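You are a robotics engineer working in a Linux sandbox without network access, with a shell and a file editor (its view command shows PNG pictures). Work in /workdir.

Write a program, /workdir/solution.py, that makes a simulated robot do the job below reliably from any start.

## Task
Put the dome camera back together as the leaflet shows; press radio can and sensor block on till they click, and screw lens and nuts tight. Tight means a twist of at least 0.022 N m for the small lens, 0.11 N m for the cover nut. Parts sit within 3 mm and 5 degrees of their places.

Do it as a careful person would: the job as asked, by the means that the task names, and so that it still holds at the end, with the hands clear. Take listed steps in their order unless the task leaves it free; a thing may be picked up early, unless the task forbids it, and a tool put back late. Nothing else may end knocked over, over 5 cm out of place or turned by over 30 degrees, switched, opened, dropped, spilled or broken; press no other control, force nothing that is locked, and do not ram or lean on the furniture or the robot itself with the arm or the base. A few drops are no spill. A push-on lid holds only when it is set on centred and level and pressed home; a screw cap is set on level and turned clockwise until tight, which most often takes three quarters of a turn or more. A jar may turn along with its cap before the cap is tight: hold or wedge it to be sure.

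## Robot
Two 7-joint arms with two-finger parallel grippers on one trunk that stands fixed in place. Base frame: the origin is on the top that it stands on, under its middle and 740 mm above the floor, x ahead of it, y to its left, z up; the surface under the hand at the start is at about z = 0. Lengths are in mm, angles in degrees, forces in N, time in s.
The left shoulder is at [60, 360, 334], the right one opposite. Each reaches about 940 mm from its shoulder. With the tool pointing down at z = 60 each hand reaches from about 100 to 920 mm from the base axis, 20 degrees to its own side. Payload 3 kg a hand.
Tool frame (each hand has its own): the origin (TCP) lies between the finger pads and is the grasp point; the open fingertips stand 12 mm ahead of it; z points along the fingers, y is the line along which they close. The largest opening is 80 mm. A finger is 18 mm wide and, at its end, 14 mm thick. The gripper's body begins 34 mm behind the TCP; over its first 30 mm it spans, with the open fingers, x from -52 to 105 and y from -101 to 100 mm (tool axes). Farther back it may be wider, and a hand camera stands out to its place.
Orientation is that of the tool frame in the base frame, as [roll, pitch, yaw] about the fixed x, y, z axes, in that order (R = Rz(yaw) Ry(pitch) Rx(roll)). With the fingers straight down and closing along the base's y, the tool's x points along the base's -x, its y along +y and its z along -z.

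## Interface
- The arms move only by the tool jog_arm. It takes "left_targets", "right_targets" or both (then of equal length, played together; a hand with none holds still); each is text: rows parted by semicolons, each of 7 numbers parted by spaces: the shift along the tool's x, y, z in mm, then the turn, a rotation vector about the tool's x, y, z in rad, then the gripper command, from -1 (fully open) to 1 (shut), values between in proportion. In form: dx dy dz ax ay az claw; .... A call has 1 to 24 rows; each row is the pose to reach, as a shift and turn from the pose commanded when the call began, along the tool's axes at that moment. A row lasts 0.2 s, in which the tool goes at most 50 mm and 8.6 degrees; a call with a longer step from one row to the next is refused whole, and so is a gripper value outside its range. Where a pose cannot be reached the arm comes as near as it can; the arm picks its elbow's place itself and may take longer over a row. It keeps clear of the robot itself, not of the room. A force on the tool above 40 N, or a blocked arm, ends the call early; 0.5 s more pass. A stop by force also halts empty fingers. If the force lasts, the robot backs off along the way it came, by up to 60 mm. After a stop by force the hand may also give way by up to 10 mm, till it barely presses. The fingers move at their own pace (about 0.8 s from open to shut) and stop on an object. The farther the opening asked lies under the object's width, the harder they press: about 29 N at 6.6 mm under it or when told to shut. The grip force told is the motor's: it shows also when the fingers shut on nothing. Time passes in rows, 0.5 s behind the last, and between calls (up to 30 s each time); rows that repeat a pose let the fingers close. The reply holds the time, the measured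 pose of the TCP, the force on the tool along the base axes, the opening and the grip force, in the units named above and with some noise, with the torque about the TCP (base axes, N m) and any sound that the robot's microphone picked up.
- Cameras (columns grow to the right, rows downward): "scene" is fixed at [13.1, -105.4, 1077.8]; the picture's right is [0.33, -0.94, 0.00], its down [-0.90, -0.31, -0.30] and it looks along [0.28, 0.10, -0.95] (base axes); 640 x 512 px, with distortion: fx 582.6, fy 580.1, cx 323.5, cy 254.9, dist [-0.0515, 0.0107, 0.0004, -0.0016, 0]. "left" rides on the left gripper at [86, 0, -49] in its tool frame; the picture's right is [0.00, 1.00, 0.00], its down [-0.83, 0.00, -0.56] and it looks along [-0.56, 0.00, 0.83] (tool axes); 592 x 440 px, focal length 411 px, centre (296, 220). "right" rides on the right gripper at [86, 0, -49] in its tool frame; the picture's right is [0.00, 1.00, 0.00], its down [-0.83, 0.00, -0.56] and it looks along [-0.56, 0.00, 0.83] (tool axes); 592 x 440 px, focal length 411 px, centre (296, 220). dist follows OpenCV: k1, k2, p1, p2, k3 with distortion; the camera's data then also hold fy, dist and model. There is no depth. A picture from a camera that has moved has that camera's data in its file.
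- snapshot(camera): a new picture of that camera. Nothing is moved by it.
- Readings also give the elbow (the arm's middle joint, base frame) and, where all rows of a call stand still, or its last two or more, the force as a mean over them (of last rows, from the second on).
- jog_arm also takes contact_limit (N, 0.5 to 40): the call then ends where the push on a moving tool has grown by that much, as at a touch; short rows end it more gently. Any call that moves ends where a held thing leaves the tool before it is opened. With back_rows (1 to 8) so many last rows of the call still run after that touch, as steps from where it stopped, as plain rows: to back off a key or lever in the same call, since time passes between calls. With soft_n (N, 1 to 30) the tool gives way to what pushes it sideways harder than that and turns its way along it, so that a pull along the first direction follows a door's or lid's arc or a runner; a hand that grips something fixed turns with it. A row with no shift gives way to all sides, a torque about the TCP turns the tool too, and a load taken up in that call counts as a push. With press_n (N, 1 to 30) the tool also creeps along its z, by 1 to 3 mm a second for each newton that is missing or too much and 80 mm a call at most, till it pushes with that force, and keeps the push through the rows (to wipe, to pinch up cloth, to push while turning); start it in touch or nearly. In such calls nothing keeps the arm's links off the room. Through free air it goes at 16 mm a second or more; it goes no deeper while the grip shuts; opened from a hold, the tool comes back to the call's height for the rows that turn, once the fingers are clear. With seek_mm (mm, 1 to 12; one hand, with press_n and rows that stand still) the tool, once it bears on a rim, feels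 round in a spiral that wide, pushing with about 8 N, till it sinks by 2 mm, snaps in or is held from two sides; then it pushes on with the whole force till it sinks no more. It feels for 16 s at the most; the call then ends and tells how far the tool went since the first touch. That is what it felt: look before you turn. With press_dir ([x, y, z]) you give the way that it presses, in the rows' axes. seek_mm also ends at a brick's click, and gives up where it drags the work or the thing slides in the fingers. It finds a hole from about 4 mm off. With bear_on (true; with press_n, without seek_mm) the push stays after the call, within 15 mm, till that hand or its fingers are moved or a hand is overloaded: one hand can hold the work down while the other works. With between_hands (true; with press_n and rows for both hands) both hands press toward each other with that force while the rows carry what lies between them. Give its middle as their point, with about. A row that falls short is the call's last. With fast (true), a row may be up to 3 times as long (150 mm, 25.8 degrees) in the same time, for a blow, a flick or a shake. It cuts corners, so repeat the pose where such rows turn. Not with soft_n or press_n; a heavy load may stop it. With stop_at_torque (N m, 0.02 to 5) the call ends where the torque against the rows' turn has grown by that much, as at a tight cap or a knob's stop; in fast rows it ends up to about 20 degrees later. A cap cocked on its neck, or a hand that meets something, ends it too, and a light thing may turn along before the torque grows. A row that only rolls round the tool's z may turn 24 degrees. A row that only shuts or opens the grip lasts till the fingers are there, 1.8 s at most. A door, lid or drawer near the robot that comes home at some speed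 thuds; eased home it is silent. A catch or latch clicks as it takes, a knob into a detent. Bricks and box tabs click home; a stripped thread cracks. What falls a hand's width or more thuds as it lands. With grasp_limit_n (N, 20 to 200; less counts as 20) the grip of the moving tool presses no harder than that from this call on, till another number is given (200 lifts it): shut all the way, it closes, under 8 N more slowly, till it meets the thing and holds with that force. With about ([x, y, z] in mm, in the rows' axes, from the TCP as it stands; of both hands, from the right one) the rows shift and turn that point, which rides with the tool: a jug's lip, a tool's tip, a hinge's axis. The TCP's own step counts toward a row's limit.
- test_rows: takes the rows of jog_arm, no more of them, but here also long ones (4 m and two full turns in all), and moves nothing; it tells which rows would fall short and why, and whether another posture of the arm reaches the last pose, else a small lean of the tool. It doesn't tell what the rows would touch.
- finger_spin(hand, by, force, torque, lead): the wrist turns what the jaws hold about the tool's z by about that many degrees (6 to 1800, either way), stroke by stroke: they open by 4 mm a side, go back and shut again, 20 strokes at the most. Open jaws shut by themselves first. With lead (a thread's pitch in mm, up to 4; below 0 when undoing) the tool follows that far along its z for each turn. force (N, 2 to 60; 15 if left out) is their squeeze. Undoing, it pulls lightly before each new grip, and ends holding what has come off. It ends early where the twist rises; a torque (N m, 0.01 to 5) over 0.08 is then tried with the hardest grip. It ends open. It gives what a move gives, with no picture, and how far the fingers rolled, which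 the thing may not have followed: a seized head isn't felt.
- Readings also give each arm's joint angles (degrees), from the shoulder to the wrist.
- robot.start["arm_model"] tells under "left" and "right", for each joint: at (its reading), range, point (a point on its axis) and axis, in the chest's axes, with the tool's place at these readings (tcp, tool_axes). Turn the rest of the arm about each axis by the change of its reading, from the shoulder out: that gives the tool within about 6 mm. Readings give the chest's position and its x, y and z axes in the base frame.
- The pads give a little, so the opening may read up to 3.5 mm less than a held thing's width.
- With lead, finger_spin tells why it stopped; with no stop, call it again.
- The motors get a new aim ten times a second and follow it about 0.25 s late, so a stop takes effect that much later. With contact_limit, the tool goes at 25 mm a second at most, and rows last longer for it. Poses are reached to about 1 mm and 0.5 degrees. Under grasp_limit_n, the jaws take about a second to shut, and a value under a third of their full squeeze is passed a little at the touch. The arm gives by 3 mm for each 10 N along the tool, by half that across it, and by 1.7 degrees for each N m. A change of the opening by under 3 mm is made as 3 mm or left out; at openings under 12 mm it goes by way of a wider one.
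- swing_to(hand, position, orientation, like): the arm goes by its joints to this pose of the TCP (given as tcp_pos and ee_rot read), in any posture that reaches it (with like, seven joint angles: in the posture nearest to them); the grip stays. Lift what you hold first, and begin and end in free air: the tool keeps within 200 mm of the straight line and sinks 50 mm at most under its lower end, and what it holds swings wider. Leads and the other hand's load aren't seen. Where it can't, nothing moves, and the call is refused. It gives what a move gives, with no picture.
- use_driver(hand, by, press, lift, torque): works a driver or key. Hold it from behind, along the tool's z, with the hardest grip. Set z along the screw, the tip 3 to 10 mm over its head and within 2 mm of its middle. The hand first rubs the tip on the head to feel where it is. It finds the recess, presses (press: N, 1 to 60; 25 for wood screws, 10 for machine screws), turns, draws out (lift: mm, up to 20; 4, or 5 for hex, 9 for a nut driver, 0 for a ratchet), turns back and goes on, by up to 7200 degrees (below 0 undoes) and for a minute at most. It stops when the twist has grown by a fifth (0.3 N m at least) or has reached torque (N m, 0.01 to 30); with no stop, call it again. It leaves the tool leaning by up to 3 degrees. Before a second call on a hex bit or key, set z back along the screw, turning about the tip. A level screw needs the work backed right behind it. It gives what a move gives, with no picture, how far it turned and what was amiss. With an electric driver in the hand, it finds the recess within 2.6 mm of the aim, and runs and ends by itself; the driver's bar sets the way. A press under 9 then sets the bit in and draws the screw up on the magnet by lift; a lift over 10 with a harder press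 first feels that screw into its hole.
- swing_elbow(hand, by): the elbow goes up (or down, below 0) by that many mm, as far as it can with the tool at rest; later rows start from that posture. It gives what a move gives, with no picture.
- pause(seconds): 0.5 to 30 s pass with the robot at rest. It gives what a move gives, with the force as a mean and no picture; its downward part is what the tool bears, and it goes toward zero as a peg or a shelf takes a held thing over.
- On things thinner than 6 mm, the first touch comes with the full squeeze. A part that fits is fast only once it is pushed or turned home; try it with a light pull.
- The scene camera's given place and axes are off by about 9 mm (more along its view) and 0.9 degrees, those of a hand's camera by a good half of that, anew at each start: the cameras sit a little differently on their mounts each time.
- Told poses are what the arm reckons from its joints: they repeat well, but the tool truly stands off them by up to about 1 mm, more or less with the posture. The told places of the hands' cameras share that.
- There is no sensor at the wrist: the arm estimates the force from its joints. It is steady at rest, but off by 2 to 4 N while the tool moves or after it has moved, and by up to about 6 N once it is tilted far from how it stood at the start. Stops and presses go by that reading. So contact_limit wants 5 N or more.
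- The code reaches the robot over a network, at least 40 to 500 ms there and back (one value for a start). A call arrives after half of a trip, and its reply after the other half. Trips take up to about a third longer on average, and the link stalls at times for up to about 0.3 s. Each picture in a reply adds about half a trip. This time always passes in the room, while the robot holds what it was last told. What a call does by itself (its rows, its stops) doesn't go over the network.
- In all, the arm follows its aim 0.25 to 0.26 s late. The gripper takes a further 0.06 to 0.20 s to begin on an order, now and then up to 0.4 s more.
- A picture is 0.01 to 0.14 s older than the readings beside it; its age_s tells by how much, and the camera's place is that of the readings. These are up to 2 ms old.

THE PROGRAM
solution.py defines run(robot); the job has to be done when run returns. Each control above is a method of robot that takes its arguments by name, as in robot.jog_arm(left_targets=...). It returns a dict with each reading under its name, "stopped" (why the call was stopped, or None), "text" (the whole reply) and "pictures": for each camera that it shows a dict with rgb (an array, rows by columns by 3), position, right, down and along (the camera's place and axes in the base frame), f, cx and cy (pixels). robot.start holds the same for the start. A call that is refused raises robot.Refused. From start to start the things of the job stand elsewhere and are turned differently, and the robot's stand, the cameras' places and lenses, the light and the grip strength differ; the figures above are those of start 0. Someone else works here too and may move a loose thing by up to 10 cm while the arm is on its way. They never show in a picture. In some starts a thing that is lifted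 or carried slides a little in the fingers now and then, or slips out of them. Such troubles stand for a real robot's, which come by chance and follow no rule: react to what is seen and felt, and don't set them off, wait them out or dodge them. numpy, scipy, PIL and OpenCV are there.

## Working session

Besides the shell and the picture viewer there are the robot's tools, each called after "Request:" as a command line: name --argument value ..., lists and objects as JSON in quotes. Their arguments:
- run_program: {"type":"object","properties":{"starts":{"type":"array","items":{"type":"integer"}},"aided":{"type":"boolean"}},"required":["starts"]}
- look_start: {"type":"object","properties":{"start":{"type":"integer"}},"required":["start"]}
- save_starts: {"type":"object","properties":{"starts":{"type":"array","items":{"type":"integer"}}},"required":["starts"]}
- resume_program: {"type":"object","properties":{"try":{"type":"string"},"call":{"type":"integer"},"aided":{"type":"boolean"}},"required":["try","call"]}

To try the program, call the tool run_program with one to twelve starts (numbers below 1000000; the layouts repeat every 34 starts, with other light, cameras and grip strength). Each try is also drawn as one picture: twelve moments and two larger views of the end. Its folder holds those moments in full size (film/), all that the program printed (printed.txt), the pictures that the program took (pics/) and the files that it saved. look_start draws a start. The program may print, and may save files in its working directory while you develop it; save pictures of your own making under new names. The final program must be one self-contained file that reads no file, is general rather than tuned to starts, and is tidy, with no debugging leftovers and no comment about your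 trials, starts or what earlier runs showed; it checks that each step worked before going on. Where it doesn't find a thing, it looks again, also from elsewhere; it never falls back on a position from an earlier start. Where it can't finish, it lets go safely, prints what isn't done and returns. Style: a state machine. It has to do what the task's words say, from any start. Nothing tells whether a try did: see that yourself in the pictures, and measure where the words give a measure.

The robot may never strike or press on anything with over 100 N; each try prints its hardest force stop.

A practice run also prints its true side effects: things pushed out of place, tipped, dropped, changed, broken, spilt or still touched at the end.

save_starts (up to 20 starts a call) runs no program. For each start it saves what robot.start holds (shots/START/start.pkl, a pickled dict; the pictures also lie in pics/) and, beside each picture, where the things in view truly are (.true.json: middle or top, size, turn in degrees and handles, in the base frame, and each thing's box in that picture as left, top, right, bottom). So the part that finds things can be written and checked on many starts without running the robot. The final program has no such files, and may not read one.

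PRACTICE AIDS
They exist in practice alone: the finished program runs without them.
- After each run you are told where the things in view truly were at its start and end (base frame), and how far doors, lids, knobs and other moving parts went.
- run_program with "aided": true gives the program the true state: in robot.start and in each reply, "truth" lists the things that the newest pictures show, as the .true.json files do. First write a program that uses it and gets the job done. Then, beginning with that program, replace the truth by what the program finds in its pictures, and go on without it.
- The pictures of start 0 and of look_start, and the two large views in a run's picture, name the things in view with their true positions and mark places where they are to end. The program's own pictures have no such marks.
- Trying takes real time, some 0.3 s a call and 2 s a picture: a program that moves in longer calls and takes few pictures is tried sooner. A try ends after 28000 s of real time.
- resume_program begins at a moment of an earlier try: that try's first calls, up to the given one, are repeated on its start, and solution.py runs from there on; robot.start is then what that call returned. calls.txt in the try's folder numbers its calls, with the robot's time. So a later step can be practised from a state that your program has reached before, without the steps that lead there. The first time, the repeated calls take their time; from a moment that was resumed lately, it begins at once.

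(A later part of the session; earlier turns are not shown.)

```bash
cd /workdir; cat src/h_plan.py
```

```text
# ---------------------------------------------------------------- moving through the room

PARKED = vec(35, -40, 0, 85, 0, 100, 0)
ASIDE = vec(0, -40, 0, 100, 0, 90, 0)
HEADROOM = 12.0
ARM_SPACING = 40.0
# The shoulder turns no farther outward than this.
OUTMOST = -80.0
# Room wanted on the way: to the camera post, the furniture, the parts below, the other arm and the arm itself.
WAY_MARGINS = vec(38, 8, 8, 8, 8)
LIFTING = vec(0, -14, 0, -10, 0, 8, 0)
LONGEST_LEG = 45.0


def outfit(gap, held=None):
    """Balls over the hand, its fingers and the Thing that they hold, in tool axes."""
    balls = [HAND_BALLS, finger_balls(gap)]
    if held:
        skin = held.pose(held.kind.skin[::1 + len(held.kind.skin) // 60])
        balls.append(np.c_[skin, np.full(len(skin), 2.0)])
    return np.vstack(balls)


def placed_balls(pose, balls):
    return np.c_[pose(balls[:, :3]), balls[:, 3]]


def rising_room(pose, hover, gap):
    """How far the hand stays off the robot as it rises from the pose to hover, and opens there."""
    return min(*off_robot(np.linspace(pose.p, hover.p, 8)[1:], pose.R, gap), *off_robot(hover.p[None], pose.R, FULL_GAP))


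class Pilot:
    """Finds postures and ways that keep clear of the room and of the robot itself, and takes them."""

    def __init__(self, body, room):
        self.body, self.room, self.refused = body, room, []

    def leeway(self, hand, q, balls, other_q=PARKED, airborne=True):
        """For each posture, the room that is left as in WAY_MARGINS; an airborne hand has to stay above all parts."""
        centres, radii = hand.arm.balls(q, balls)
        others, other_radii = self.body.other(hand).arm.balls(other_q)
        high = slice(7, None if airborne else len(radii) - len(balls))
        return np.column_stack([
            *(self.room.furniture_distances(centres[:, 7:]) - radii[7:]).min(2),
            (centres[:, high, 2] - radii[high]).min(1) - self.room.ceiling(),
            ball_gaps(centres[:, 10:], radii[10:], others, other_radii) - ARM_SPACING,
            ball_gaps(centres[:, FOREARM_END], radii[FOREARM_END], centres[:, TRUNK_END], radii[TRUNK_END]) - ARM_SPACING])

    def crowding(self, hand, q):
        """For each posture, the cost of being so near the robot's body that it may refuse to go there."""
        return 25 * np.maximum(0, 13 - self.leeway(hand, q, HAND_BALLS)[:, 3:].min(1))

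    def posture(self, hand, pose):
        """(cost, joint angles) of the easiest free posture for the pose, or None."""
        q = hand.arm.postures(pose)
        q = q[q[:, 0] > OUTMOST]
        cost = (np.abs(q[:, 2]) + np.abs(q[:, 4]) + 8 * np.maximum(0, 15 - hand.arm.slack(q))
                + 0.15 * np.abs(q - hand.q).max(1, initial=0) + 300 * (q[:, 0] > 120))
        for refused in self.refused:
            cost += 300 * (np.abs(q - refused)[:, :6].max(1, initial=0) < 20)
        easiest = np.argsort(cost)[:48:2]
        if not len(easiest):
            return None
        leeway = self.leeway(hand, q[easiest], HAND_BALLS, airborne=False).min(1)
        cost = np.where(leeway > 4, cost[easiest] + 4 * np.maximum(0, 30 - leeway), np.inf)
        cost += self.crowding(hand, q[easiest]) if leeway.min() < 13 else 0
        return (cost.min(), q[easiest][cost.argmin()]) if np.isfinite(cost.min()) else None

    def nearest_posture(self, hand, pose, like, balls):
        q = hand.arm.postures(pose)
        q = q[np.argsort(np.abs(q - like).sum(1))[:8]]
        if len(q):
            q = q[(np.abs(q - like).max(1) < 75) & (self.leeway(hand, q, balls).min(1) > 3)]
        return q[0] if len(q) else None

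    def above(self, pose, balls, up=Z):
        """The pose drawn back along up until the balls clear all parts."""
        lowest = (pose(balls[:, :3])[:, 2] - balls[:, 3]).min()
        return pose.shifted(up * max(0.0, self.room.ceiling() + HEADROOM - lowest) / up[2])

    def ways_up(self, pose):
        """Directions in which the fingers can leave a part: up, straight back, and slanting off the nearer arm."""
        shoulder = min((hand.arm.shoulder for hand in self.body.hands), key=lambda p: norm(p - pose.p))
        closing, outward = pose.R[:, 1], unit((pose.p - shoulder) * (1, 1, 0))
        return [unit(up - closing * (closing @ up)) for up in (Z, -pose.R[:, 2], Z + 0.6 * outward, Z + outward)]

    def way_up(self, hand):
        """The first direction in which the robot lets the hand rise from where it is."""
        pose, balls = hand.pose, outfit(hand.gap, hand.held)
        return max([Z, *self.ways_up(pose)], key=lambda up: min(0, rising_room(pose, self.above(pose, balls, up), hand.gap)))

    def rise(self, hand, up=None):
        pose = hand.pose
        goal = self.above(pose, outfit(hand.gap, hand.held), self.way_up(hand) if up is None else up)
        if norm(goal.p - pose.p) > 3:
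            hand.go(goal, stride=25 if hand.held else 40, short=HEADROOM - 3)

    def route(self, hand, goal):
        """Postures that lead to the goal by free, straight moves of the joints."""
        balls, other_q, start = outfit(hand.gap, hand.held), self.body.other(hand).q, hand.q

        margins = np.minimum(WAY_MARGINS, self.leeway(hand, np.array([start, goal]), balls, other_q).min(0) - 1)

        def free(a, b):
            return (self.leeway(hand, np.linspace(a, b, 3 + int(np.abs(a - b).max() / 4)), balls, other_q) > margins).all()

        def extended(ways, via):
            nearest = sorted(ways[1:], key=lambda way: norm(way[-1] - via))[:2]
            return next((way + [via] for way in (ways[0], *nearest) if free(way[-1], via)), None)

        if free(start, goal):
            return [goal]
        chance, outward, homeward = np.random.default_rng(len(self.refused)), [[start]], [[goal]]
        for spread in np.r_[np.linspace(0, 50, 200), np.tile([15, 30, 50], 300)]:
            share = chance.uniform(0.3, 0.7) if spread < 10 else chance.uniform()
            via = start + share * (goal - start) + min(1.0, 0.15 + spread / 8) * LIFTING + spread * chance.normal(size=7)
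            if hand.arm.slack(via) > 6 and via[0] > OUTMOST and free(via, via):
                out, home = extended(outward, via), extended(homeward, via)
                if out and home:
                    return out[1:] + home[-2::-1]
                outward += [out] if out else []
                homeward += [home] if home else []
        raise Refusal(f"the {hand.name} arm finds no free way")

    def follow(self, hand, start, end):
        """Swings from one posture to the next; where that is refused, by halves, and short stretches in a line."""
        try:
            hand.swing(end)
        except Refusal:
            if np.abs(end - start).max() < 16:
                hand.go(hand.arm.pose(end))
            else:
                self.follow(hand, start, (start + end) / 2)
                self.follow(hand, (start + end) / 2, end)

    def swing(self, hand, q):
        """Takes the arm to the posture; a roundabout way goes in short legs, so that the robot keeps to it."""
        if np.abs(hand.q - q).max() > 0.3:
            self.rise(hand)
            way = [hand.q, *self.route(hand, q)]
            for start, end in zip(way, way[1:]):
                legs = math.ceil(np.abs(end - start)[:6].max() / LONGEST_LEG + 0.01) if len(way) > 2 else 1
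                for posture in np.linspace(start, end, legs + 1)[1:]:
                    self.follow(hand, hand.q, posture)
            if norm(hand.pose.p - hand.arm.pose(q).p) > 15 or hand.pose.angle_to(hand.arm.pose(q)) > 5:
                raise Setback(f"the {hand.name} arm fell short")

    def travel(self, hand, q):
        """Parks the other arm and takes this one to the posture."""
        other = self.body.other(hand)
        if np.abs(other.q - PARKED).max() > 8:
            self.swing(other, PARKED)
        try:
            self.swing(hand, q)
        except Setback:
            self.refused.append(q)
            raise

    def viewpoint(self, hands, target, distance, yaws=range(0, 360, 30), pitches=(34, 20, 48, 6)):
        """(hand, posture) that best looks at the target, or None; the first yaw and pitch are preferred."""
        options = [(2 * abs(pitch - pitches[0]) + 0.3 * abs(wrap(yaw - yaws[0], 180)), hand, yaw, pitch)
                   for hand in hands for yaw in yaws for pitch in pitches]
        best_cost, best = np.inf, None
        for penalty, hand, yaw, pitch in sorted(options, key=lambda option: option[0]):
            pose = aimed_at(target, distance, pointing_down(yaw, pitch))
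            found = penalty < best_cost and self.posture(hand, pose)
            if found and penalty + found[0] < best_cost and self.leeway(hand, found[1], outfit(FULL_GAP)).min() > 4:
                best_cost, best = penalty + found[0], (hand, found[1])
        return best


def ball_gaps(centres, radii, others, other_radii):
    squares = dot(centres, centres)[:, :, None] + dot(others, others)[:, None] - 2 * centres @ others.transpose(0, 2, 1)
    return (np.sqrt(np.maximum(squares, 0)) - radii[:, None] - other_radii).min((1, 2))


# ---------------------------------------------------------------- choosing grasps

PICK_PLAY, RELEASE_PLAY = 10.0, 7.0
# What it costs to leave a fallen part lying, and so to take it once more.
LEFT_LYING = 260.0
# What it costs to grip a part by its ends or corners.
ROUGH = 420.0
# A part this near to where the robot keeps its hands out may be squeezed out of reach by a poor grasp.
CRAMPED = 30.0
PITCHES = (0, 12, -12, 24, -24, -30, 36, -35, 46, 50, 54)


class Hold:
    """A way to close on a part: the tool's axes and pitch, the width to span and the pitch for setting it down.

    With aside, the tool stands off along its closing line, and one finger only nudges the part, by run at most.
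    """

    def __init__(self, cost, R, width, pitch, setting, aside=0.0, run=0.0):
        self.cost, self.R, self.width, self.pitch, self.setting = cost, R, width, pitch, setting
        self.aside, self.run = aside, run


def centred(kind, pose):
    """The held Thing, which lay at this pose in tool axes, once the fingers have pushed it to their middle."""
    return Thing(kind, pose.shifted(-pose(kind.core.mean(0))[1] * Y))


class Station:
    """A tool pose near the work, with the free pose above it and the posture there."""

    def __init__(self, cost, pose, hover, q):
        self.cost, self.pose, self.hover, self.q = cost, pose, hover, q

    @property
    def up(self):
        return unit(self.hover.p - self.pose.p + 1e-3 * Z)


class Plan:
    """How one hand takes a part and where it puts it: in its place (direct), or down on the mat for a better grasp.

    setting is the tool's pitch at which the held part stands upright. With cage, the fingers close only to that
    opening and push the part along the ground.
    """

    def __init__(self, cost, hand, width, pick, put, direct, setting=0.0, cage=0.0):
        self.cost, self.hand, self.width, self.pick, self.put = cost, hand, width, pick, put
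        self.direct, self.setting, self.cage = direct, setting, cage


class Grasps:
    """Chooses among the ways to take a part, in a room that is imagined without it.

    goal is the part's place, or None if it is only to be moved. failed lists tool poses at which taking it went wrong.
    """

    def __init__(self, pilot, room, goal, failed):
        self.pilot, self.room, self.goal, self.failed = pilot, room, goal, failed

    def station(self, hand, pose, gap, held=None):
        """A Station at the pose if the hand fits there with this opening."""
        def clearance(at):
            return self.room.clearance(placed_balls(at, outfit(gap)))

        room = clearance(pose)
        found = room > 0.2 and off_robot(pose.p[None], pose.R, gap)[0] > 0 and self.pilot.posture(hand, pose)
        if not found:
            return None
        balls, closing, stations = outfit(gap, held), pose.R[:, 1], []
        failures = sum(int(abs(closing @ other.R[:, 1]) > 0.92) + int(pose.angle_to(other) < 13)
                       for other in self.failed if norm(pose.p - other.p) < 12)
        cost = found[0] + 8 * max(0.0, 4 - room) + 200 * failures
        for up in self.pilot.ways_up(pose)[:2 if held else 4]:
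            hover = self.pilot.above(pose, balls, up)
            q = self.pilot.nearest_posture(hand, hover, found[1], balls) if rising_room(pose, hover, gap) > 0 else None
            if q is not None and all(clearance(pose.shifted(mm * up)) > 0.2 for mm in (6, 12, 30)):
                stations.append(Station(cost + self.pilot.crowding(hand, q)[0], pose, hover, q))
                if stations[-1].cost == cost:
                    break
        return min(stations, key=lambda station: station.cost, default=None)

    def direct(self, thing, hands):
        """The best Plan that takes an upright part straight to the goal, or None."""
        kind, best = thing.kind, None
        upright = flat(*thing.pose.p, thing.pose.yaw)
        for hand in hands:
            puts = {}
            for jaw, width in kind.closings(kind.jaws):
                grip = Pose((0, 0, kind.tips + FINGERTIP), pointing_down(jaw - 90))
                pick = self.station(hand, upright * grip, width + PICK_PLAY)
                for spin in range(0, 360, kind.symmetry or 15) if pick else ():
                    key = (jaw + spin) % 360, width
                    if key not in puts:
                        puts[key] = self.station(hand, self.goal * flat(0, 0, 0, spin) * grip, width + RELEASE_PLAY,
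                                                 Thing(kind, grip.inv()))
                    put = puts[key]
                    cost = pick.cost + 1.5 * put.cost + 0.1 * np.abs(pick.q - put.q).max() if put else np.inf
                    if cost < (best.cost if best else np.inf):
                        best = Plan(cost, hand, width, pick, put, True)
        return best

    def holds(self, thing):
        """The Holds on a part however it lies, best first."""
        kind, pose, found = thing.kind, thing.pose, []
        if not kind.symmetry and pose.tilt > LEVEL_ENOUGH:
            pose = pose * flat(0, 0, 0, math.degrees(math.atan2(pose.R[2, 1], pose.R[2, 0])))
        closings = kind.closings((0, 90, *kind.jaws))
        for (jaw, width), skew, roll in product(closings, (0, 20, -20) if len(closings) == 4 or pose.tilt > 60 else (0,), (0, 14, -14)):
            closing = pose.R @ turn(Z, jaw) @ X
            slope = math.degrees(math.asin(np.clip(closing[2], -1, 1)))
            if abs(slope - roll) > 26 or (roll and abs(slope) > 40):
                continue
            level = pointing_down(math.degrees(math.atan2(closing[1], closing[0])) - 90 + skew) @ turn(X, -roll)
            span = width + 0.3 * (abs(skew) / 20 * max(kind.section[:2]) + abs(slope - roll) / 20 * kind.height)
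            lean = float(signed_angle(level[:, 1], -level[:, 2], pose.R[:, 2] - level[:, 1] * (level[:, 1] @ pose.R[:, 2])))
            for pitch in PITCHES:
                setting = float(np.clip(wrap(pitch - lean), min(PITCHES), max(PITCHES)))
                left = abs(wrap(pitch - lean) - setting)
                cost = 0.8 * abs(pitch) + 3 * abs(slope - roll) + abs(roll) + 4 * abs(skew)
                if left < kind.tipping - 10 or pose.tilt > 135:
                    found.append(Hold(cost + 0.4 * abs(setting) + 2 * left, level @ turn(Y, pitch), span, pitch, setting))
                if 60 < pose.tilt:
                    found.append(Hold(cost + LEFT_LYING, level @ turn(Y, pitch), span, pitch, pitch))
        skin = pose(kind.skin - kind.core.mean(0)) - pose.p
        for yaw, pitch in product(range(0, 360, 10), (0, -24, -31, -33, 36, 51, 54) if not kind.stepped else ()):
            R = pointing_down(yaw, pitch)
            span = 2 * np.abs(skin @ R[:, 1]).max()
            if span < FULL_GAP - PICK_PLAY:
                found.append(Hold(ROUGH + span + 0.8 * abs(pitch), R, span, pitch, pitch))
                found += self.nudges(thing, found[-1]) if by_column(thing.middle) < CRAMPED else []
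        return sorted(found, key=lambda hold: hold.cost)

    def nudges(self, thing, hold):
        """Holds like this one that push the part along free ground, away from the robot; a round one rolls."""
        axis = thing.pose.R[:, 2] * (not thing.kind.symmetry and thing.pose.tilt > 60)
        skin, found = thing.pose(thing.kind.skin) + 1.5 * Z, []
        for side in (1, -1):
            push = side * hold.R[:, 1]
            way = unit(push - 0.999 * axis * (axis @ push))
            if way @ push > 0.7 and way @ hold.R[:, 2] < 0.1:
                runs = np.arange(5, 95, 5)
                run = 5 * np.cumprod(self.room.distances(skin + runs[:, None, None] * way).min(1) > 0).sum()
                gain = by_column(thing.middle + run * way) - by_column(thing.middle)
                for aside in (FULL_GAP - PICK_PLAY - hold.width) * vec(0.25, 0.5):
                    if gain > 8 and aside < run * (way @ push):
                        found.append(Hold(hold.cost - 2 * gain, hold.R, hold.width + 2 * aside, hold.pitch, hold.pitch,
                                          side * aside, run * (way @ push)))
        return found

    def seat_pads(self, thing, hold):
        """(cost, tool pose) for the Hold that has most of the part between the pads and leaves the hand room,
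        also over the ground once it is pitched for setting down; None if there is none."""
        kind, core, R, width = thing.kind, thing.pose(thing.kind.core), hold.R, hold.width
        tcps = core.mean(0) + grid(np.arange(-12, 13, 1.5), [hold.aside], np.arange(3, -21, -1)) @ R.T
        touched = np.vstack([core[::2], thing.pose(kind.skin)]) if hold.aside else core
        local = touched @ R - (tcps @ R)[:, None]
        covered = np.mean((np.abs(local[..., 0]) < 8) & (np.abs(local[..., 2] - 1) < 10.5), 1)
        inner, outer = width / 2 - abs(hold.aside), (width + PICK_PLAY) / 2 + 14
        edges = grid([-9, 9], [-outer, -inner, inner, outer], np.arange(FINGERTIP, -4, -3))
        balls = np.vstack([np.c_[edges, 1.0 + (edges[:, 2] < FINGERTIP)], outfit(width + PICK_PLAY)])
        centres, up = tcps[:, None] + balls[:, :3] @ R.T, (R @ turn(Y, hold.setting - hold.pitch) @ R.T)[2]
        over_ground = (centres @ up - balls[:, 3]).min(1) - (thing.pose(kind.skin) @ up).min()
        allowed = off_robot(tcps, R, width + PICK_PLAY)
        merit = covered - 0.02 * norm(local.mean(1)[:, ::2]) - 0.03 * np.maximum(0, 6 - allowed)
        fits = (over_ground > 0.3) & (allowed > 0.3) & (covered > 0.04)
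        if kind.stepped:
            fits &= thing.pose.inv()(centres[:, :len(edges)])[..., 2].min(1) > kind.section[2] + 0.8
        if fits.any():
            room = self.room.distances(centres[fits].mean(0)) - balls[:, 3]
            near = room <= max(20, room.min())
            fits[fits] = (self.room.distances(centres[fits][:, near]) - balls[near, 3]).min(1) > 0.3
        best = np.where(fits, merit, -np.inf).argmax()
        enough = 0.55 if not hold.aside and not kind.symmetry and by_column(thing.middle) < CRAMPED else 0.2
        return (np.interp(covered[best] / enough, (0, 1, 1.75), (900, 60, 0)), Pose(tcps[best], R)) if fits.any() else None

    def takings(self, thing, holds, hands):
        """(cost, hand, Station, Hold) for the best of these holds that have room."""
        found = []
        for hold in holds:
            if found and hold.cost > min(taking[0] for taking in found) - 25:
                break
            seated = self.seat_pads(thing, hold)
            for hand in hands if seated else ():
                pick = self.station(hand, seated[1], hold.width + PICK_PLAY)
                found += [(hold.cost + seated[0] + pick.cost, hand, pick, hold)] if pick else []
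        return sorted(found, key=lambda taking: taking[0])

    def leads_on(self, thing):
        """Whether a part that is set down so can be stood up from there, or taken to its place if it stands."""
        hands = self.pilot.body.hands
        if thing.pose.tilt > 60:
            return self.takings(thing, [hold for hold in self.holds(thing) if hold.cost < LEFT_LYING], hands)
        return not self.goal or self.direct(Thing(thing.kind, self.room.rest(thing.kind, levelled(thing.kind, thing.pose.R),
                                                                             thing.middle)), hands)

    def setting_down(self, hand, held, width, pitch):
        """The Station for setting the held part down on a free spot of the mat, or None."""
        easiest = None
        for spot in self.room.free_spots(held.kind.radius):
            poses = [held.kind.resting(pointing_down(yaw, pitch) @ held.pose.R, spot, MAT_TOP) * held.pose.inv()
                     for yaw in range(0, 360, 30)]
            stations = sorted(filter(None, (self.station(hand, pose, width + PICK_PLAY, held) for pose in poses)),
                              key=lambda station: station.cost)
            for station in stations[:6]:
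                easiest = easiest or station
                if self.leads_on(Thing(held.kind, station.pose * held.pose)):
                    return station
        return easiest

    def nudging(self, hand, pick, hold, cage):
        """The farthest Station along the closing line to which the fingers can push a part between them."""
        reached = pick
        for mm in np.arange(6, hold.run - abs(hold.aside) + 1, 6):
            station = self.station(hand, pick.pose * flat(0, np.sign(hold.aside) * mm, 0), cage + RELEASE_PLAY)
            if not station:
                break
            reached = station
        return reached

    def fetch(self, thing, hands):
        """The best Plan that takes a part as it lies and stands it up on the mat, or else nudges it; or None."""
        for cost, hand, pick, hold in self.takings(thing, self.holds(thing), hands)[:5]:
            held = centred(thing.kind, pick.pose.inv() * thing.pose)
            cage = hold.width - 2 * abs(hold.aside) + RELEASE_PLAY if hold.aside else 0.0
            put = self.nudging(hand, pick, hold, cage) if cage else self.setting_down(hand, held, hold.width, hold.setting)
            if put:
                return Plan(cost + put.cost, hand, hold.width, pick, put, False, hold.setting, cage)
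        return None

    def plan(self, thing, hands, detour):
        """The best Plan, where going by the mat costs detour more, or None."""
        direct = self.direct(thing, hands) if self.goal and thing.pose.tilt < LEVEL_ENOUGH else None
        if direct and direct.cost < detour + 20:
            return direct
        fetch = self.fetch(thing, hands)
        return fetch if fetch and not (direct and direct.cost < fetch.cost + detour) else direct
```

```bash
cd /workdir; cat src/f_room.py; cat dev/p_sweep.py
```

```text
# ---------------------------------------------------------------- the room

# Fixed to the robot's stand: the camera post with its bracket, and the feet of the arms.
STAND = [Round(52, 0, 46), box(190, 62, 40, 104, at=(-15, 0)),
         *[box(188, 186, 0, 20, at=(-6, y)) for y in (-360, 360)],
         *[box(150, 150, 0, 70, at=(-20, y)) for y in (-360, 360)],
         *[Round(r, 0, z, at=(60, y)) for r, z in ((76, 40), (68, 100), (60, 300)) for y in (-360, 360)]]
# The robot keeps its hands out of these, and its fingers 123.5 mm away from the points.
KEEP_OUT, KEEP_OFF = [Round(103.5, 0, 400, at=(60, y)) for y in (-360, 360)], grid([60], [-360, 360], [83])
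# The leaflet stands behind the kit board, at most this far to either side of the dome base.
LEAFLET_REACH = 245.0
# Fixed to the kit board, about the dome base: the board itself and its holders.
MAT = [box(330, 810, -MAT_TOP, 0, at=(55, 0))]
HOLDERS = [box(24, 26, 0, 5, at=(-60, 135)), Round(8, 0, 11, at=(-50, -137)), Round(8, 0, 4, at=(10, -137)),
           *[Round(3, 0, 5, at=(-60, y)) for y in (200, 245, 290)], *[Round(5, 0, 9, at=(30 + x, 255 + y)) for x, y in STUDS]]


def by_column(point):
    """How far the point is from the space round the arms' columns that the robot keeps its hands out of."""
    return float(distance_to(KEEP_OUT, point[None])[0])


def off_robot(tcps, R, gap):
    """How far the hand at each of these points is from where the robot refuses to take it."""
    body = distance_to(KEEP_OUT, tcps[:, None] + HAND_BALLS[:, :3] @ R.T) - HAND_BALLS[:, 3]
    fingers = tcps[:, None] + grid([0], [-gap / 2 - 6, gap / 2 + 6], [5]) @ R.T
    return np.minimum(body.min(1), norm(fingers[:, :, None] - KEEP_OFF).min((1, 2)) - 123.5)


class Room:
    """What the arms have to keep clear of: furniture, the parts fitted so far and the loose ones."""

    def __init__(self):
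        self.board = None
        self.fitted, self.loose, self.taken_spots = [], [], []

    def move_assembly(self, before, after):
        """Slides and turns the whole assembly as one of its parts has gone from before to after."""
        change = flat(*after.p[:2], 0, after.yaw) * flat(*before.p[:2], 0, before.yaw).inv()
        for thing in self.fitted:
            thing.pose = change * thing.pose

    def rest(self, kind, R, xy, lift=0.0):
        """The pose with these axes that has its middle over xy and lies on the mat or the table, or lift above."""
        pose = kind.resting(R, xy, 0.0)
        skin = pose(kind.skin)
        over_mat = MAT[0].distance_across(self.board.inv()(skin)[:, :2]) < -0.5
        return pose.shifted((max(0.0, (MAT_TOP * over_mat - skin[:, 2]).max()) + lift) * Z)

    def ceiling(self):
        """The height that clears all parts."""
        return max([68.0] + [thing.pose.p[2] + thing.kind.height for thing in self.fitted]) if self.board else 290.0

    def furniture_distances(self, points):
        """Distances to the robot's camera post, and to the leaflet and a wide berth along the walls."""
        z = points[..., 2]
        post = np.hypot(points[..., 0] + 0.2 * np.maximum(z - 100, 0), points[..., 1]) - 24
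        others = np.full(z.shape, 1000.0)
        if self.board:
            x, y, _ = np.moveaxis(self.board.inv()(points), -1, 0)
            leaflet = np.maximum.reduce([(229 - x) * 0.878 + z * 0.479, np.abs(y) - LEAFLET_REACH, z - 268])
            others = np.minimum.reduce([leaflet, y + 590, 720 - y, 400 - x])
        return np.array([np.minimum(post, distance_to(STAND[:2], points)), others])

    def ground_distance(self, points):
        return np.minimum(points[..., 2], distance_to(MAT + HOLDERS, self.board.inv()(points)))

    def distances(self, points):
        """How far each point is from the table and all that stands on it; beyond 45 mm, only roughly."""
        cloud = points.reshape(-1, 3)
        bodies = [(STAND[2:], Pose())] + [thing.body for thing in self.fitted + self.loose
                                          if norm(cloud - thing.middle).min() < thing.kind.radius + thing.kind.height / 2 + 45]
        return np.min([*self.furniture_distances(points), self.ground_distance(points),
                       *(distance_to(shape, pose.inv()(points)) for shape, pose in bodies)], 0)

    def clearance(self, balls):
        return (self.distances(balls[:, :3]) - balls[:, 3]).min()

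    def imagined(self, gone, fitted=()):
        """The room as it would be without some loose parts, and with more fitted ones."""
        room = copy(self)
        room.fitted, room.loose = [*self.fitted, *fitted], [thing for thing in self.loose if thing not in gone]
        return room

    def free_spots(self, radius):
        """Spots on the mat with room for a part and the fingers, those in easy reach of both hands first."""
        spots = self.board(grid(np.arange(-100, 220, 12), np.arange(-400, 400, 12), [1]))
        local = self.board.inv()(spots)
        room = np.minimum(distance_to(HOLDERS, local), 15 - MAT[0].distance_across(local[:, :2]))
        for thing in self.fitted + self.loose:
            room = np.minimum(room, norm(spots[:, :2] - thing.middle[:2]) - thing.kind.radius)
        for spot in self.taken_spots:
            room = np.minimum(room, norm(spots[:, :2] - spot[:2]) - 20)
        cost = norm(spots[:, :2] - (self.board.p[0] + 140, 0)) + 6 * np.maximum(0, radius + 40 - room)
        chosen = []
        for index in np.argsort(cost):
            if room[index] > radius + 20 and all(norm(spots[index] - spot) > 35 for spot in chosen):
                chosen.append(spots[index])
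            if len(chosen) == 6:
                break
        return chosen

    def open_ground(self, kind, points):
        """Which points may be the middle of a loose part: on the table, off the stand, the leaflet and the assembly,
        and for a small part not within a holder."""
        local = self.board.inv()(points)
        x, y, _ = local.T
        return ((points[:, 0] > -30) & (x < 420) & (np.abs(y + 15) < 615) & ((x < 235) | (np.abs(y) > LEAFLET_REACH))
                & (norm((points - self.fitted[0].pose.p)[:, :2]) > 80) & (distance_to(STAND, points * (1, 1, 0) + Z) > 3)
                & ((kind.radius > 13.5) | (distance_to(HOLDERS, local) > 1)))


# ---------------------------------------------------------------- recognising parts

LEVEL_ENOUGH = 4.0
CONVINCING, PLAIN = 0.55, 0.45


def colour_cast(views):
    """The camera's tint, judged by the green mat."""
    chroma = np.vstack([view.chroma[::4, ::4].reshape(-1, 2) for view in views])
    greenish = chroma[(chroma[:, 0] < -0.15) & (chroma[:, 1] < 0.1)]
    return np.median(greenish, 0) - HUES["mat"][0] if len(greenish) else np.zeros(2)


def hue_peaks(kind, view):
    """Pixels where a patch of the kind's colour and size lies on bare ground, best first."""
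    centre = view.on_level(view.centre, MAT_TOP + kind.height / 2)
    size = max(3, round(0.8 * kind.radius * view.f / norm(centre - view.camera.p))) | 1
    own = view.colours[kind.hue] if kind.hue != "grey" else np.maximum.reduce(
        [view.colours[name] for name in ("grey", "dark", "violet")])
    own = own[::2, ::2]
    inner, outer = (cv2.blur(own, (side, side), borderType=cv2.BORDER_CONSTANT) for side in (size, 2 * size + 1))
    response = cv2.GaussianBlur(np.sqrt(np.maximum(inner, 0)) * (1 - (4 * outer - inner) / 3), (0, 0), size / 6)
    rows, columns = np.nonzero((response >= cv2.dilate(response, np.ones((size, size)))) & (response > 0.3))
    order = np.argsort(-response[rows, columns])
    return 2.0 * np.c_[columns, rows][order]


def sought(shape, view, pose, mm, others=()):
    """(likeness, pose) of the best match within so many mm."""
    return view.search(shape, pose, round(mm * view.f / norm(pose.p - view.camera.p)) + 1, others)


def rated(kind, views, pose, others=()):
    likeness = np.mean([view.likeness(kind.looks, pose, 1, others).max() for view in views])
    return Thing(kind, pose, float(likeness) / kind.typical)


def spun_to_keys(kind, view, pose, others=()):
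    """The pose turned about its axis till the marks on a round body match."""
    step = 75 / kind.radius
    poses = [pose * flat(0, 0, 0, yaw) for yaw in np.arange(0, kind.symmetry, step)]
    return max(poses, key=lambda turned: view.likeness(kind.keys, turned, 1, [(kind.shape, turned), *others]).max())


def sighting(kind, view, pose, others):
    """The Fit of a large part of the assembly, which may have been pushed and turned a little."""
    ends = STUD_ENDS if kind is COVER else []
    shape, keys = kind.shape + ends, kind.keys + ends
    step = 3 * norm(pose.p - view.camera.p) / view.f
    span = np.arange(-9, 9 + step, step)
    shifts = grid(span, span, [0])

    def turned(start, most):
        angle = math.degrees(step / kind.radius)
        return [start * flat(0, 0, 0, yaw * angle) for yaw in range(-int(most / angle), int(most / angle) + 1)]

    def fitted(start):
        return Fit(shape, [view], start, (1, 1, 0, 0, 0, 1 if kind.symmetry else 0), (6, 4, 3, 2), others)

    starts = turned(pose, 8 if kind.symmetry and not keys else 0)
    evidence = np.array([view.evidence(shape, start, shifts, others) for start in starts]) - norm(shifts)
    best, shift = np.unravel_index(evidence.argmax(), evidence.shape)
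    fit = fitted(starts[best].shifted(shifts[shift]))
    if keys:
        fit = fitted(max(turned(fit.pose, 16), key=lambda start: view.evidence(
            keys, start, np.zeros((1, 3)), [(shape, start), *others])[0] - 0.2 * start.angle_to(pose)))
    return max(fitted(pose), fit, key=lambda option: option.support)


def guesses(kind, view, spot, room, reach, others, fallen=False, tilted=False):
    """Poses on the view's ray to the spot that match best: upright, or else also fallen over, or also tilted."""
    def tried(R, near, mm, lift=0.0):
        pose = room.rest(kind, R, near, lift)
        for _ in range(2):
            pose = room.rest(kind, R, view.on_level(view.project(near), pose(kind.middle)[2]), lift)
        return *sought(kind.looks, view, pose, mm, others), lift

    def best(options, count=1):
        return sorted(options, key=lambda option: -option[0])[:count]

    found = best((tried(R, spot, reach, lift) for R in kind.attitudes("upright") for lift in {0.0, kind.perch}),
                 4 if kind.symmetry == 360 else 1 + bool(kind.perch))
    if fallen:
        found += best((tried(R, spot, reach) for R in kind.attitudes("lying")), 4)
        found += best(tried(R, spot, reach) for R in kind.attitudes("inverted"))
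    axes = [turn(Z, yaw) @ X for yaw in range(0, 360, 45)] + [Z, -Z]
    for option in [option for option in found if option[1].tilt < 135 and tilted]:
        for angle in (24, 14, 10, 6):
            _, pose, lift = option
            option, = best([option] + [tried(turn(axis, angle) @ pose.R, pose(kind.middle), 4, lift) for axis in axes])
        found.append(option)
    return [pose for _, pose, _ in found]


def crossing(views, points):
    """The point nearest to the rays from each view through its point."""
    weights = [np.eye(3) - 0.999 * np.outer(ray, ray) for ray in (unit(p - v.camera.p) for v, p in zip(views, points))]
    return np.linalg.solve(sum(weights), sum(w @ p for w, p in zip(weights, points)))


def slid(kind, views, pose, others):
    """The Thing fitted to the views by sliding and turning it on its level."""
    return rated(kind, views, Fit(kind.shape, views, pose, (2, 2, 0.05, 0, 0, 6), (5, 3, 2), others).pose, others)


def levelled(kind, R):
    """The nearest axes in which the part rests on a face or, if it is round, on its side."""
    up = R[2]
    rest = up * (1, 1, 0) if not kind.symmetry and abs(up[2]) < 0.7 else up * (np.abs(up) == np.abs(up).max())
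    return R @ Rotation.align_vectors([up], [unit(rest)])[0].as_matrix()


def refined(kind, views, pose, room, others):
    """Things near the pose as the views show them together: one fitted freely, and one set level if it nearly is."""
    seen = [sought(kind.looks, view, pose, 7, others)[1].p for view in views]
    free = Fit(kind.shape, views, Pose(crossing(views, seen), pose.R), (2, 2, 2, 6, 6, 6), (5, 4, 3, 2, 2), others).pose
    things, R = [rated(kind, views, free, others)], levelled(kind, free.R)
    if free.angle_to(Pose(R=R)) < (15 if free.tilt < 45 else 22):
        level = min((room.rest(kind, R, free(kind.middle), lift) for lift in {0.0, kind.perch}),
                    key=lambda resting: abs(resting.p[2] - free.p[2]))
        things.append(slid(kind, views, level, others))
    return things


def credit(thing, room):
    """A Thing's score, lessened the less likely its attitude is where it lies."""
    tilt, over_edge = thing.pose.tilt, abs(MAT[0].distance_across(room.board.inv()(thing.middle)[:2])) < thing.kind.radius + 3
    if abs(wrap(tilt, 90)) < 0.01:
        return thing.score * (1.0, 0.95, 0.75)[round(tilt / 90)]
    return thing.score * (0.65 if tilt > (120 if over_edge else 60) else 0.92 if over_edge and tilt > LEVEL_ENOUGH else 0.81)


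def apartness(thing, view, others):
    """1 if bare ground shows round the Thing, as it does round a loose part, and down to 0 where little does."""
    hull = cv2.convexHull(np.float32(view.project(thing.pose(thing.kind.skin))))[:, 0]
    rim = np.vstack([np.linspace(a, b, 1 + int(norm(b - a) / 2), endpoint=False) for a, b in zip(hull, np.roll(hull, -1, 0))])
    rim += (2 + 3.5 * view.f / norm(thing.middle - view.camera.p)) * unit(rim - view.project(thing.middle))
    ground = view.sample(rim, view.colours["ground"])[:, 0]
    return float(np.interp(np.where(view.shows(view.on_level(rim, MAT_TOP), others), ground, 0.65).mean(), (0.35, 0.65), (0, 1)))


def identify(kind, views, spot, room, reach, others=()):
    """The likeliest Thing of this kind near the spot, however it lies."""
    things = [thing for pose in guesses(kind, views[0], spot, room, reach, others, fallen=True, tilted=True)
              for thing in refined(kind, views, pose, room, others)]
    thing = max(things, key=lambda thing: credit(thing, room))
    if kind.keys:
        thing, = sorted(refined(kind, views, spun_to_keys(kind, views[0], thing.pose, others), room, others),
                        key=lambda thing: credit(thing, room))[-1:]
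    return thing


def found_over(place, step, view, others):
    """The Thing that the view shows at the step's place, or else stuck on its way down to there."""
    def merit(thing):
        return thing.score - 0.15 * norm((thing.pose.p - place.p)[:2]) - 0.005 * (thing.pose.p - place.p)[2]

    seated = slid(step.kind, [view], place, others)
    lifts = [] if merit(seated) > 0.5 and norm(seated.pose.p - place.p) < 1.3 else np.arange(2, step.entry + 2, 2.0)
    return max([seated] + [slid(step.kind, [view], place.shifted(lift * Z), others) for lift in lifts], key=merit)


def spot_things(view, kinds, room):
    """All that may be a loose part of these kinds in the view."""
    found, others = [], [thing.body for thing in room.fitted]
    for kind in kinds:
        spots = view.on_level(hue_peaks(kind, view), MAT_TOP + kind.height / 2)
        spots = spots[room.open_ground(kind, spots) & view.shows(spots, others, border=8)]
        for spot in spots[:8 if kind.hue == "grey" else 4]:
            poses = guesses(kind, view, spot, room, 2 + kind.radius / 2, others, fallen=kind.tumbles and kind.radius < 21)
            thing = max((slid(kind, [view], pose, others) for pose in poses), key=lambda thing: credit(thing, room))
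            found.append(Thing(kind, thing.pose, credit(thing, room) * apartness(thing, view, others)))
    return found


def sifted(things, wanted):
    """The surest things that do not overlap, large and coloured ones first; beyond those wanted, only very sure ones."""
    def rank(thing):
        return thing.score + 0.3 * (thing.kind.hue != "grey") + min(thing.score, CONVINCING) * min(thing.kind.radius / 25, 1)

    kept = []
    for thing in sorted(things, key=rank, reverse=True):
        apart = all(norm((thing.middle - other.middle)[:2]) > 0.7 * (thing.kind.radius + other.kind.radius) for other in kept)
        surplus = sum(other.kind is thing.kind for other in kept) >= wanted.count(thing.kind)
        if apart and thing.kind in wanted and thing.score > (0.75 if surplus else 0.39 if thing.kind.hue == "grey" else 0.3):
            kept.append(thing)
    return kept

def patch(J):
    J.done = 0
    def once(self):
        if self.moved or self.done > 4: return self.finish
        self.done += 1
        near = [t for t in self.room.loose if t.kind is DESICCANT and norm(t.middle[:2] - (60, 360)) < 145]
        if near: self.thing = near[0]
        elif self.done == 1:
            self.steps = self.steps[:1] + self.steps[-3:]
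            xy = vec(170, -342, 0) if self.room.board.p[0] > 270 else vec(124, -446, 0)
            self.thing = Thing(NUT, self.room.rest(NUT, turn(Z, -91) @ turn(X, 90), xy))
            self.room.loose = [t for t in self.room.loose if norm(t.middle - xy) > 25] + [self.thing]
        return self.inspect
    once.__name__ = 'once'; Job.choose = once; J.moved = False
    sd = Job.set_down
    def set_down(self):
        r = sd(self); self.moved = not self.hand.held; return r
    Job.set_down = set_down
```

```bash
cd /workdir; sed -n 360,372p src/i_job.py; cat src/g_drive.py
```

```text
        hand.opening = min(FULL_GAP, plan.width + PICK_PLAY)
        hand.go(station.hover)
        hand.go(station.pose.shifted(26 * station.up), stride=15)
        for height, stride in ((6, 5), (0, 2)):
            touched = hand.move(station.pose.shifted(height * station.up), stride, contact_limit=TOUCH)
            if touched and norm(hand.pose.p - station.pose.p) > (2.5 if plan.direct else 4.5):
                self.note(self.views[0])
                raise Setback(f"the fingers met something beside the {kind.name}")
        hand.settle()
        return self.nudge if plan.cage else self.grasp

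    def nudge(self):
        """Pushes a part that lies too near the robot for a firm grasp to where there is more room."""


# ---------------------------------------------------------------- driving the robot

FULL_GAP, EMPTY_GAP = 80.0, 5.0
MOST_ROWS, MOST_ROLL = 24, 23.0
OUT_OF_REACH = "out of reach"
GAZE = unit(vec(-0.5624, 0, 0.8269))
GIVEN_MOUNT = Pose((86, 0, -49), np.c_[Y, np.cross(GAZE, Y), GAZE])


class Setback(Exception):
    """A step did not go as planned."""


class Refusal(Setback):
    """A move cannot be made."""


def camera_pose(picture):
    axes = np.c_[picture["right"], picture["down"], picture["along"]]
    return Pose(picture["position"], Rotation.from_matrix(axes).as_matrix())


def aimed_at(target, distance, R):
    """The tool pose with these axes whose camera looks at the target from that distance."""
    return Pose(target - R @ (distance * GAZE + GIVEN_MOUNT.p), R)


def rolling(start, end, start_z=0.0, end_z=0.0):
    """Steps that roll the tool from one angle to another, and move it along its z meanwhile."""
    count = max(1, math.ceil(abs(end - start) / MOST_ROLL))
    return [flat(0, 0, z, angle) for z, angle in np.linspace((start_z, start), (end_z, end), count + 1)[1:]]


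class Body:
    """The robot with its newest readings and the sounds that it has heard."""

    def __init__(self, robot):
        self.robot, self.reading, self.heard = robot, robot.start, ""
        chest = Pose(self.reading["chest position"], np.array(self.reading["chest axes"]).T)
        self.hands = [Hand(self, name, Arm(self.reading["arm_model"][name], chest)) for name in HANDS]

    def other(self, hand):
        return self.hands[hand is self.hands[0]]

    def call(self, control, **arguments):
        """Runs a control and tells why it was stopped, if it was."""
        try:
            self.reading = getattr(self.robot, control)(**arguments)
        except self.robot.Refused as refusal:
            raise Refusal(str(refusal)) from None
        self.heard += str(self.reading.get("heard") or "")
        return self.reading["stopped"]

    def picture(self, camera):
        return self.robot.snapshot(camera=camera)["pictures"][camera]

    def overview(self):
        """The scene camera's picture, freed of its distortion."""
        picture = self.picture("scene")
        given, ideal = (np.array([[picture["f"], 0, picture["cx"]], [0, fy, picture["cy"]], [0, 0, 1]])
                        for fy in (picture.get("fy", picture["f"]), picture["f"]))
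        rgb = cv2.undistort(picture["rgb"], given, np.array(picture.get("dist", np.zeros(5)), float), None, ideal)
        return View({**picture, "rgb": rgb}, camera_pose(picture), Pose(), FULL_GAP)


class Hand:
    """One arm with its gripper and camera. held is the part in the fingers, posed in tool axes.

    offset shifts the places told with this hand's pictures into the frame that both hands share.
    """

    def __init__(self, body, name, arm):
        self.body, self.name, self.arm = body, name, arm
        self.mount, self.cast, self.offset = GIVEN_MOUNT, np.zeros(2), np.zeros(3)
        self.opening, self.held = FULL_GAP, None
        self.biases, self.bias = [], np.zeros(3)

    def read(self, key):
        return np.array(self.body.reading[f"{self.name}_{key}"], float)

    @property
    def pose(self):
        R = Rotation.from_euler("xyz", self.read("ee_rot"), degrees=True).as_matrix()
        return Pose(self.read("tcp_pos") + self.bias + self.offset, R)

    @property
    def q(self):
        return self.read("joint angles")

    @property
    def gap(self):
        return float(self.read("finger_gap"))

    @property
    def pinching(self):
        return self.read("gripper_force") > 0.3

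    def jog(self, steps, openings=None, **options):
        """Goes through the steps, each a Pose in the tool's present axes, with an opening for each or the present one."""
        openings = openings or [self.opening] * len(steps)
        self.opening = openings[-1]
        rows = "; ".join(" ".join(f"{value:.4f}" for value in (*step.p, *rotvec(step.R), 1 - 2 * opening / FULL_GAP))
                         for step, opening in zip(steps, openings))
        return self.body.call("jog_arm", **{f"{self.name}_targets": rows}, **options)

    def move(self, goal, stride=40.0, **options):
        """Goes straight to the goal by so many mm a row; tells why it stopped short, if it did."""
        change = self.pose.inv() * goal
        spin = rotvec(change.R)
        count = max(1, math.ceil(max(norm(change.p) / stride, math.degrees(norm(spin)) / 8)))
        steps = [Pose(share * change.p, cv2.Rodrigues(share * spin)[0]) for share in np.arange(count + 1) / count]
        for first in range(0, count, MOST_ROWS):
            stopped = self.jog([steps[first].inv() * step for step in steps[first + 1:first + 1 + MOST_ROWS]], **options)
            if stopped:
                return stopped
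        return OUT_OF_REACH if any(OUT_OF_REACH in key for key in self.body.reading) else None

    def go(self, goal, stride=40.0, short=0.0):
        """Like move, but it is a Setback to be stopped, or to stay more than short mm from a goal out of reach."""
        stopped = self.move(goal, stride)
        if stopped and (stopped != OUT_OF_REACH or norm(goal.p - self.pose.p) > short):
            raise Setback(f"the {self.name} hand was stopped: {stopped}")

    def grip(self, opening, **options):
        self.jog([Pose()], [float(np.clip(opening, 0, FULL_GAP))], **options)

    def pinch(self, width):
        """Closes on a soft part just far enough to feel it; tells whether it does."""
        for squeeze in np.arange(1.3, 3.4, 0.3):
            self.grip(width + 4)
            self.grip(width - squeeze, grasp_limit_n=200)
            if self.read("gripper_force") > 0.6 and abs(self.gap - self.opening) < 0.8:
                return True
        return False

    def settle(self):
        self.body.call("pause", seconds=0.5)

    def roll_left(self):
        """Degrees of clockwise roll that bring the wrist to the middle of its range."""
        return self.arm.side * (self.arm.range[6].mean() - self.q[6])

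    def roll(self, degrees, **options):
        return self.jog(rolling(0, degrees), **options)

    def stroke(self, back, forth, opening, sink, **options):
        """Opens the fingers, rolls back, shuts them and rolls forth clockwise, which sinks the tool by so many mm."""
        away = [Pose(), *rolling(0, -back, 0, -sink)]
        home = [away[-1], *rolling(-back, forth - back, -sink, 0)]
        return self.jog(away + home, [opening] * len(away) + [0] * len(home), **options)

    def wiggle(self, radius, twist):
        """Spirals out to the radius and back to the middle under a light push, twisting by so many degrees meanwhile."""
        spiral = [flat(*(radius * min(1, 0.3 + row / 14) * turn(Z, 55 * row) @ X)[:2], 1.6, twist * math.sin(0.55 * row))
                  for row in range(20)]
        self.jog([flat(0, 0, 1.6), *spiral, flat(0, 0, 1.6)])

    def swing(self, q):
        pose = self.arm.pose(q)
        stopped = self.body.call("swing_to", hand=self.name, position=pose.p.tolist(), like=np.asarray(q).tolist(),
                                 orientation=Rotation.from_matrix(pose.R).as_euler("xyz", degrees=True).tolist())
        if stopped:
            raise Setback(f"the {self.name} arm was stopped: {stopped}")

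    def look(self):
        self.settle()
        picture = self.body.picture(self.name)
        tool = camera_pose(picture) * GIVEN_MOUNT.inv()
        self.biases.append(tool.p - self.read("tcp_pos"))
        self.bias = np.median(self.biases, 0)
        return View(picture, tool.shifted(self.offset), self.mount, self.gap, self.cast)
```

```bash
cd /workdir; ls runs | tail -12; cat runs/041_30*/log.txt 2>/dev/null | tail -50 | cut -c1-220
```

```text
039_start66
039_start67
040_start121
040_start30
040_start52
040_start64
040_start86
040_start87
041_start121
041_start30
041_start64
041_start86
```

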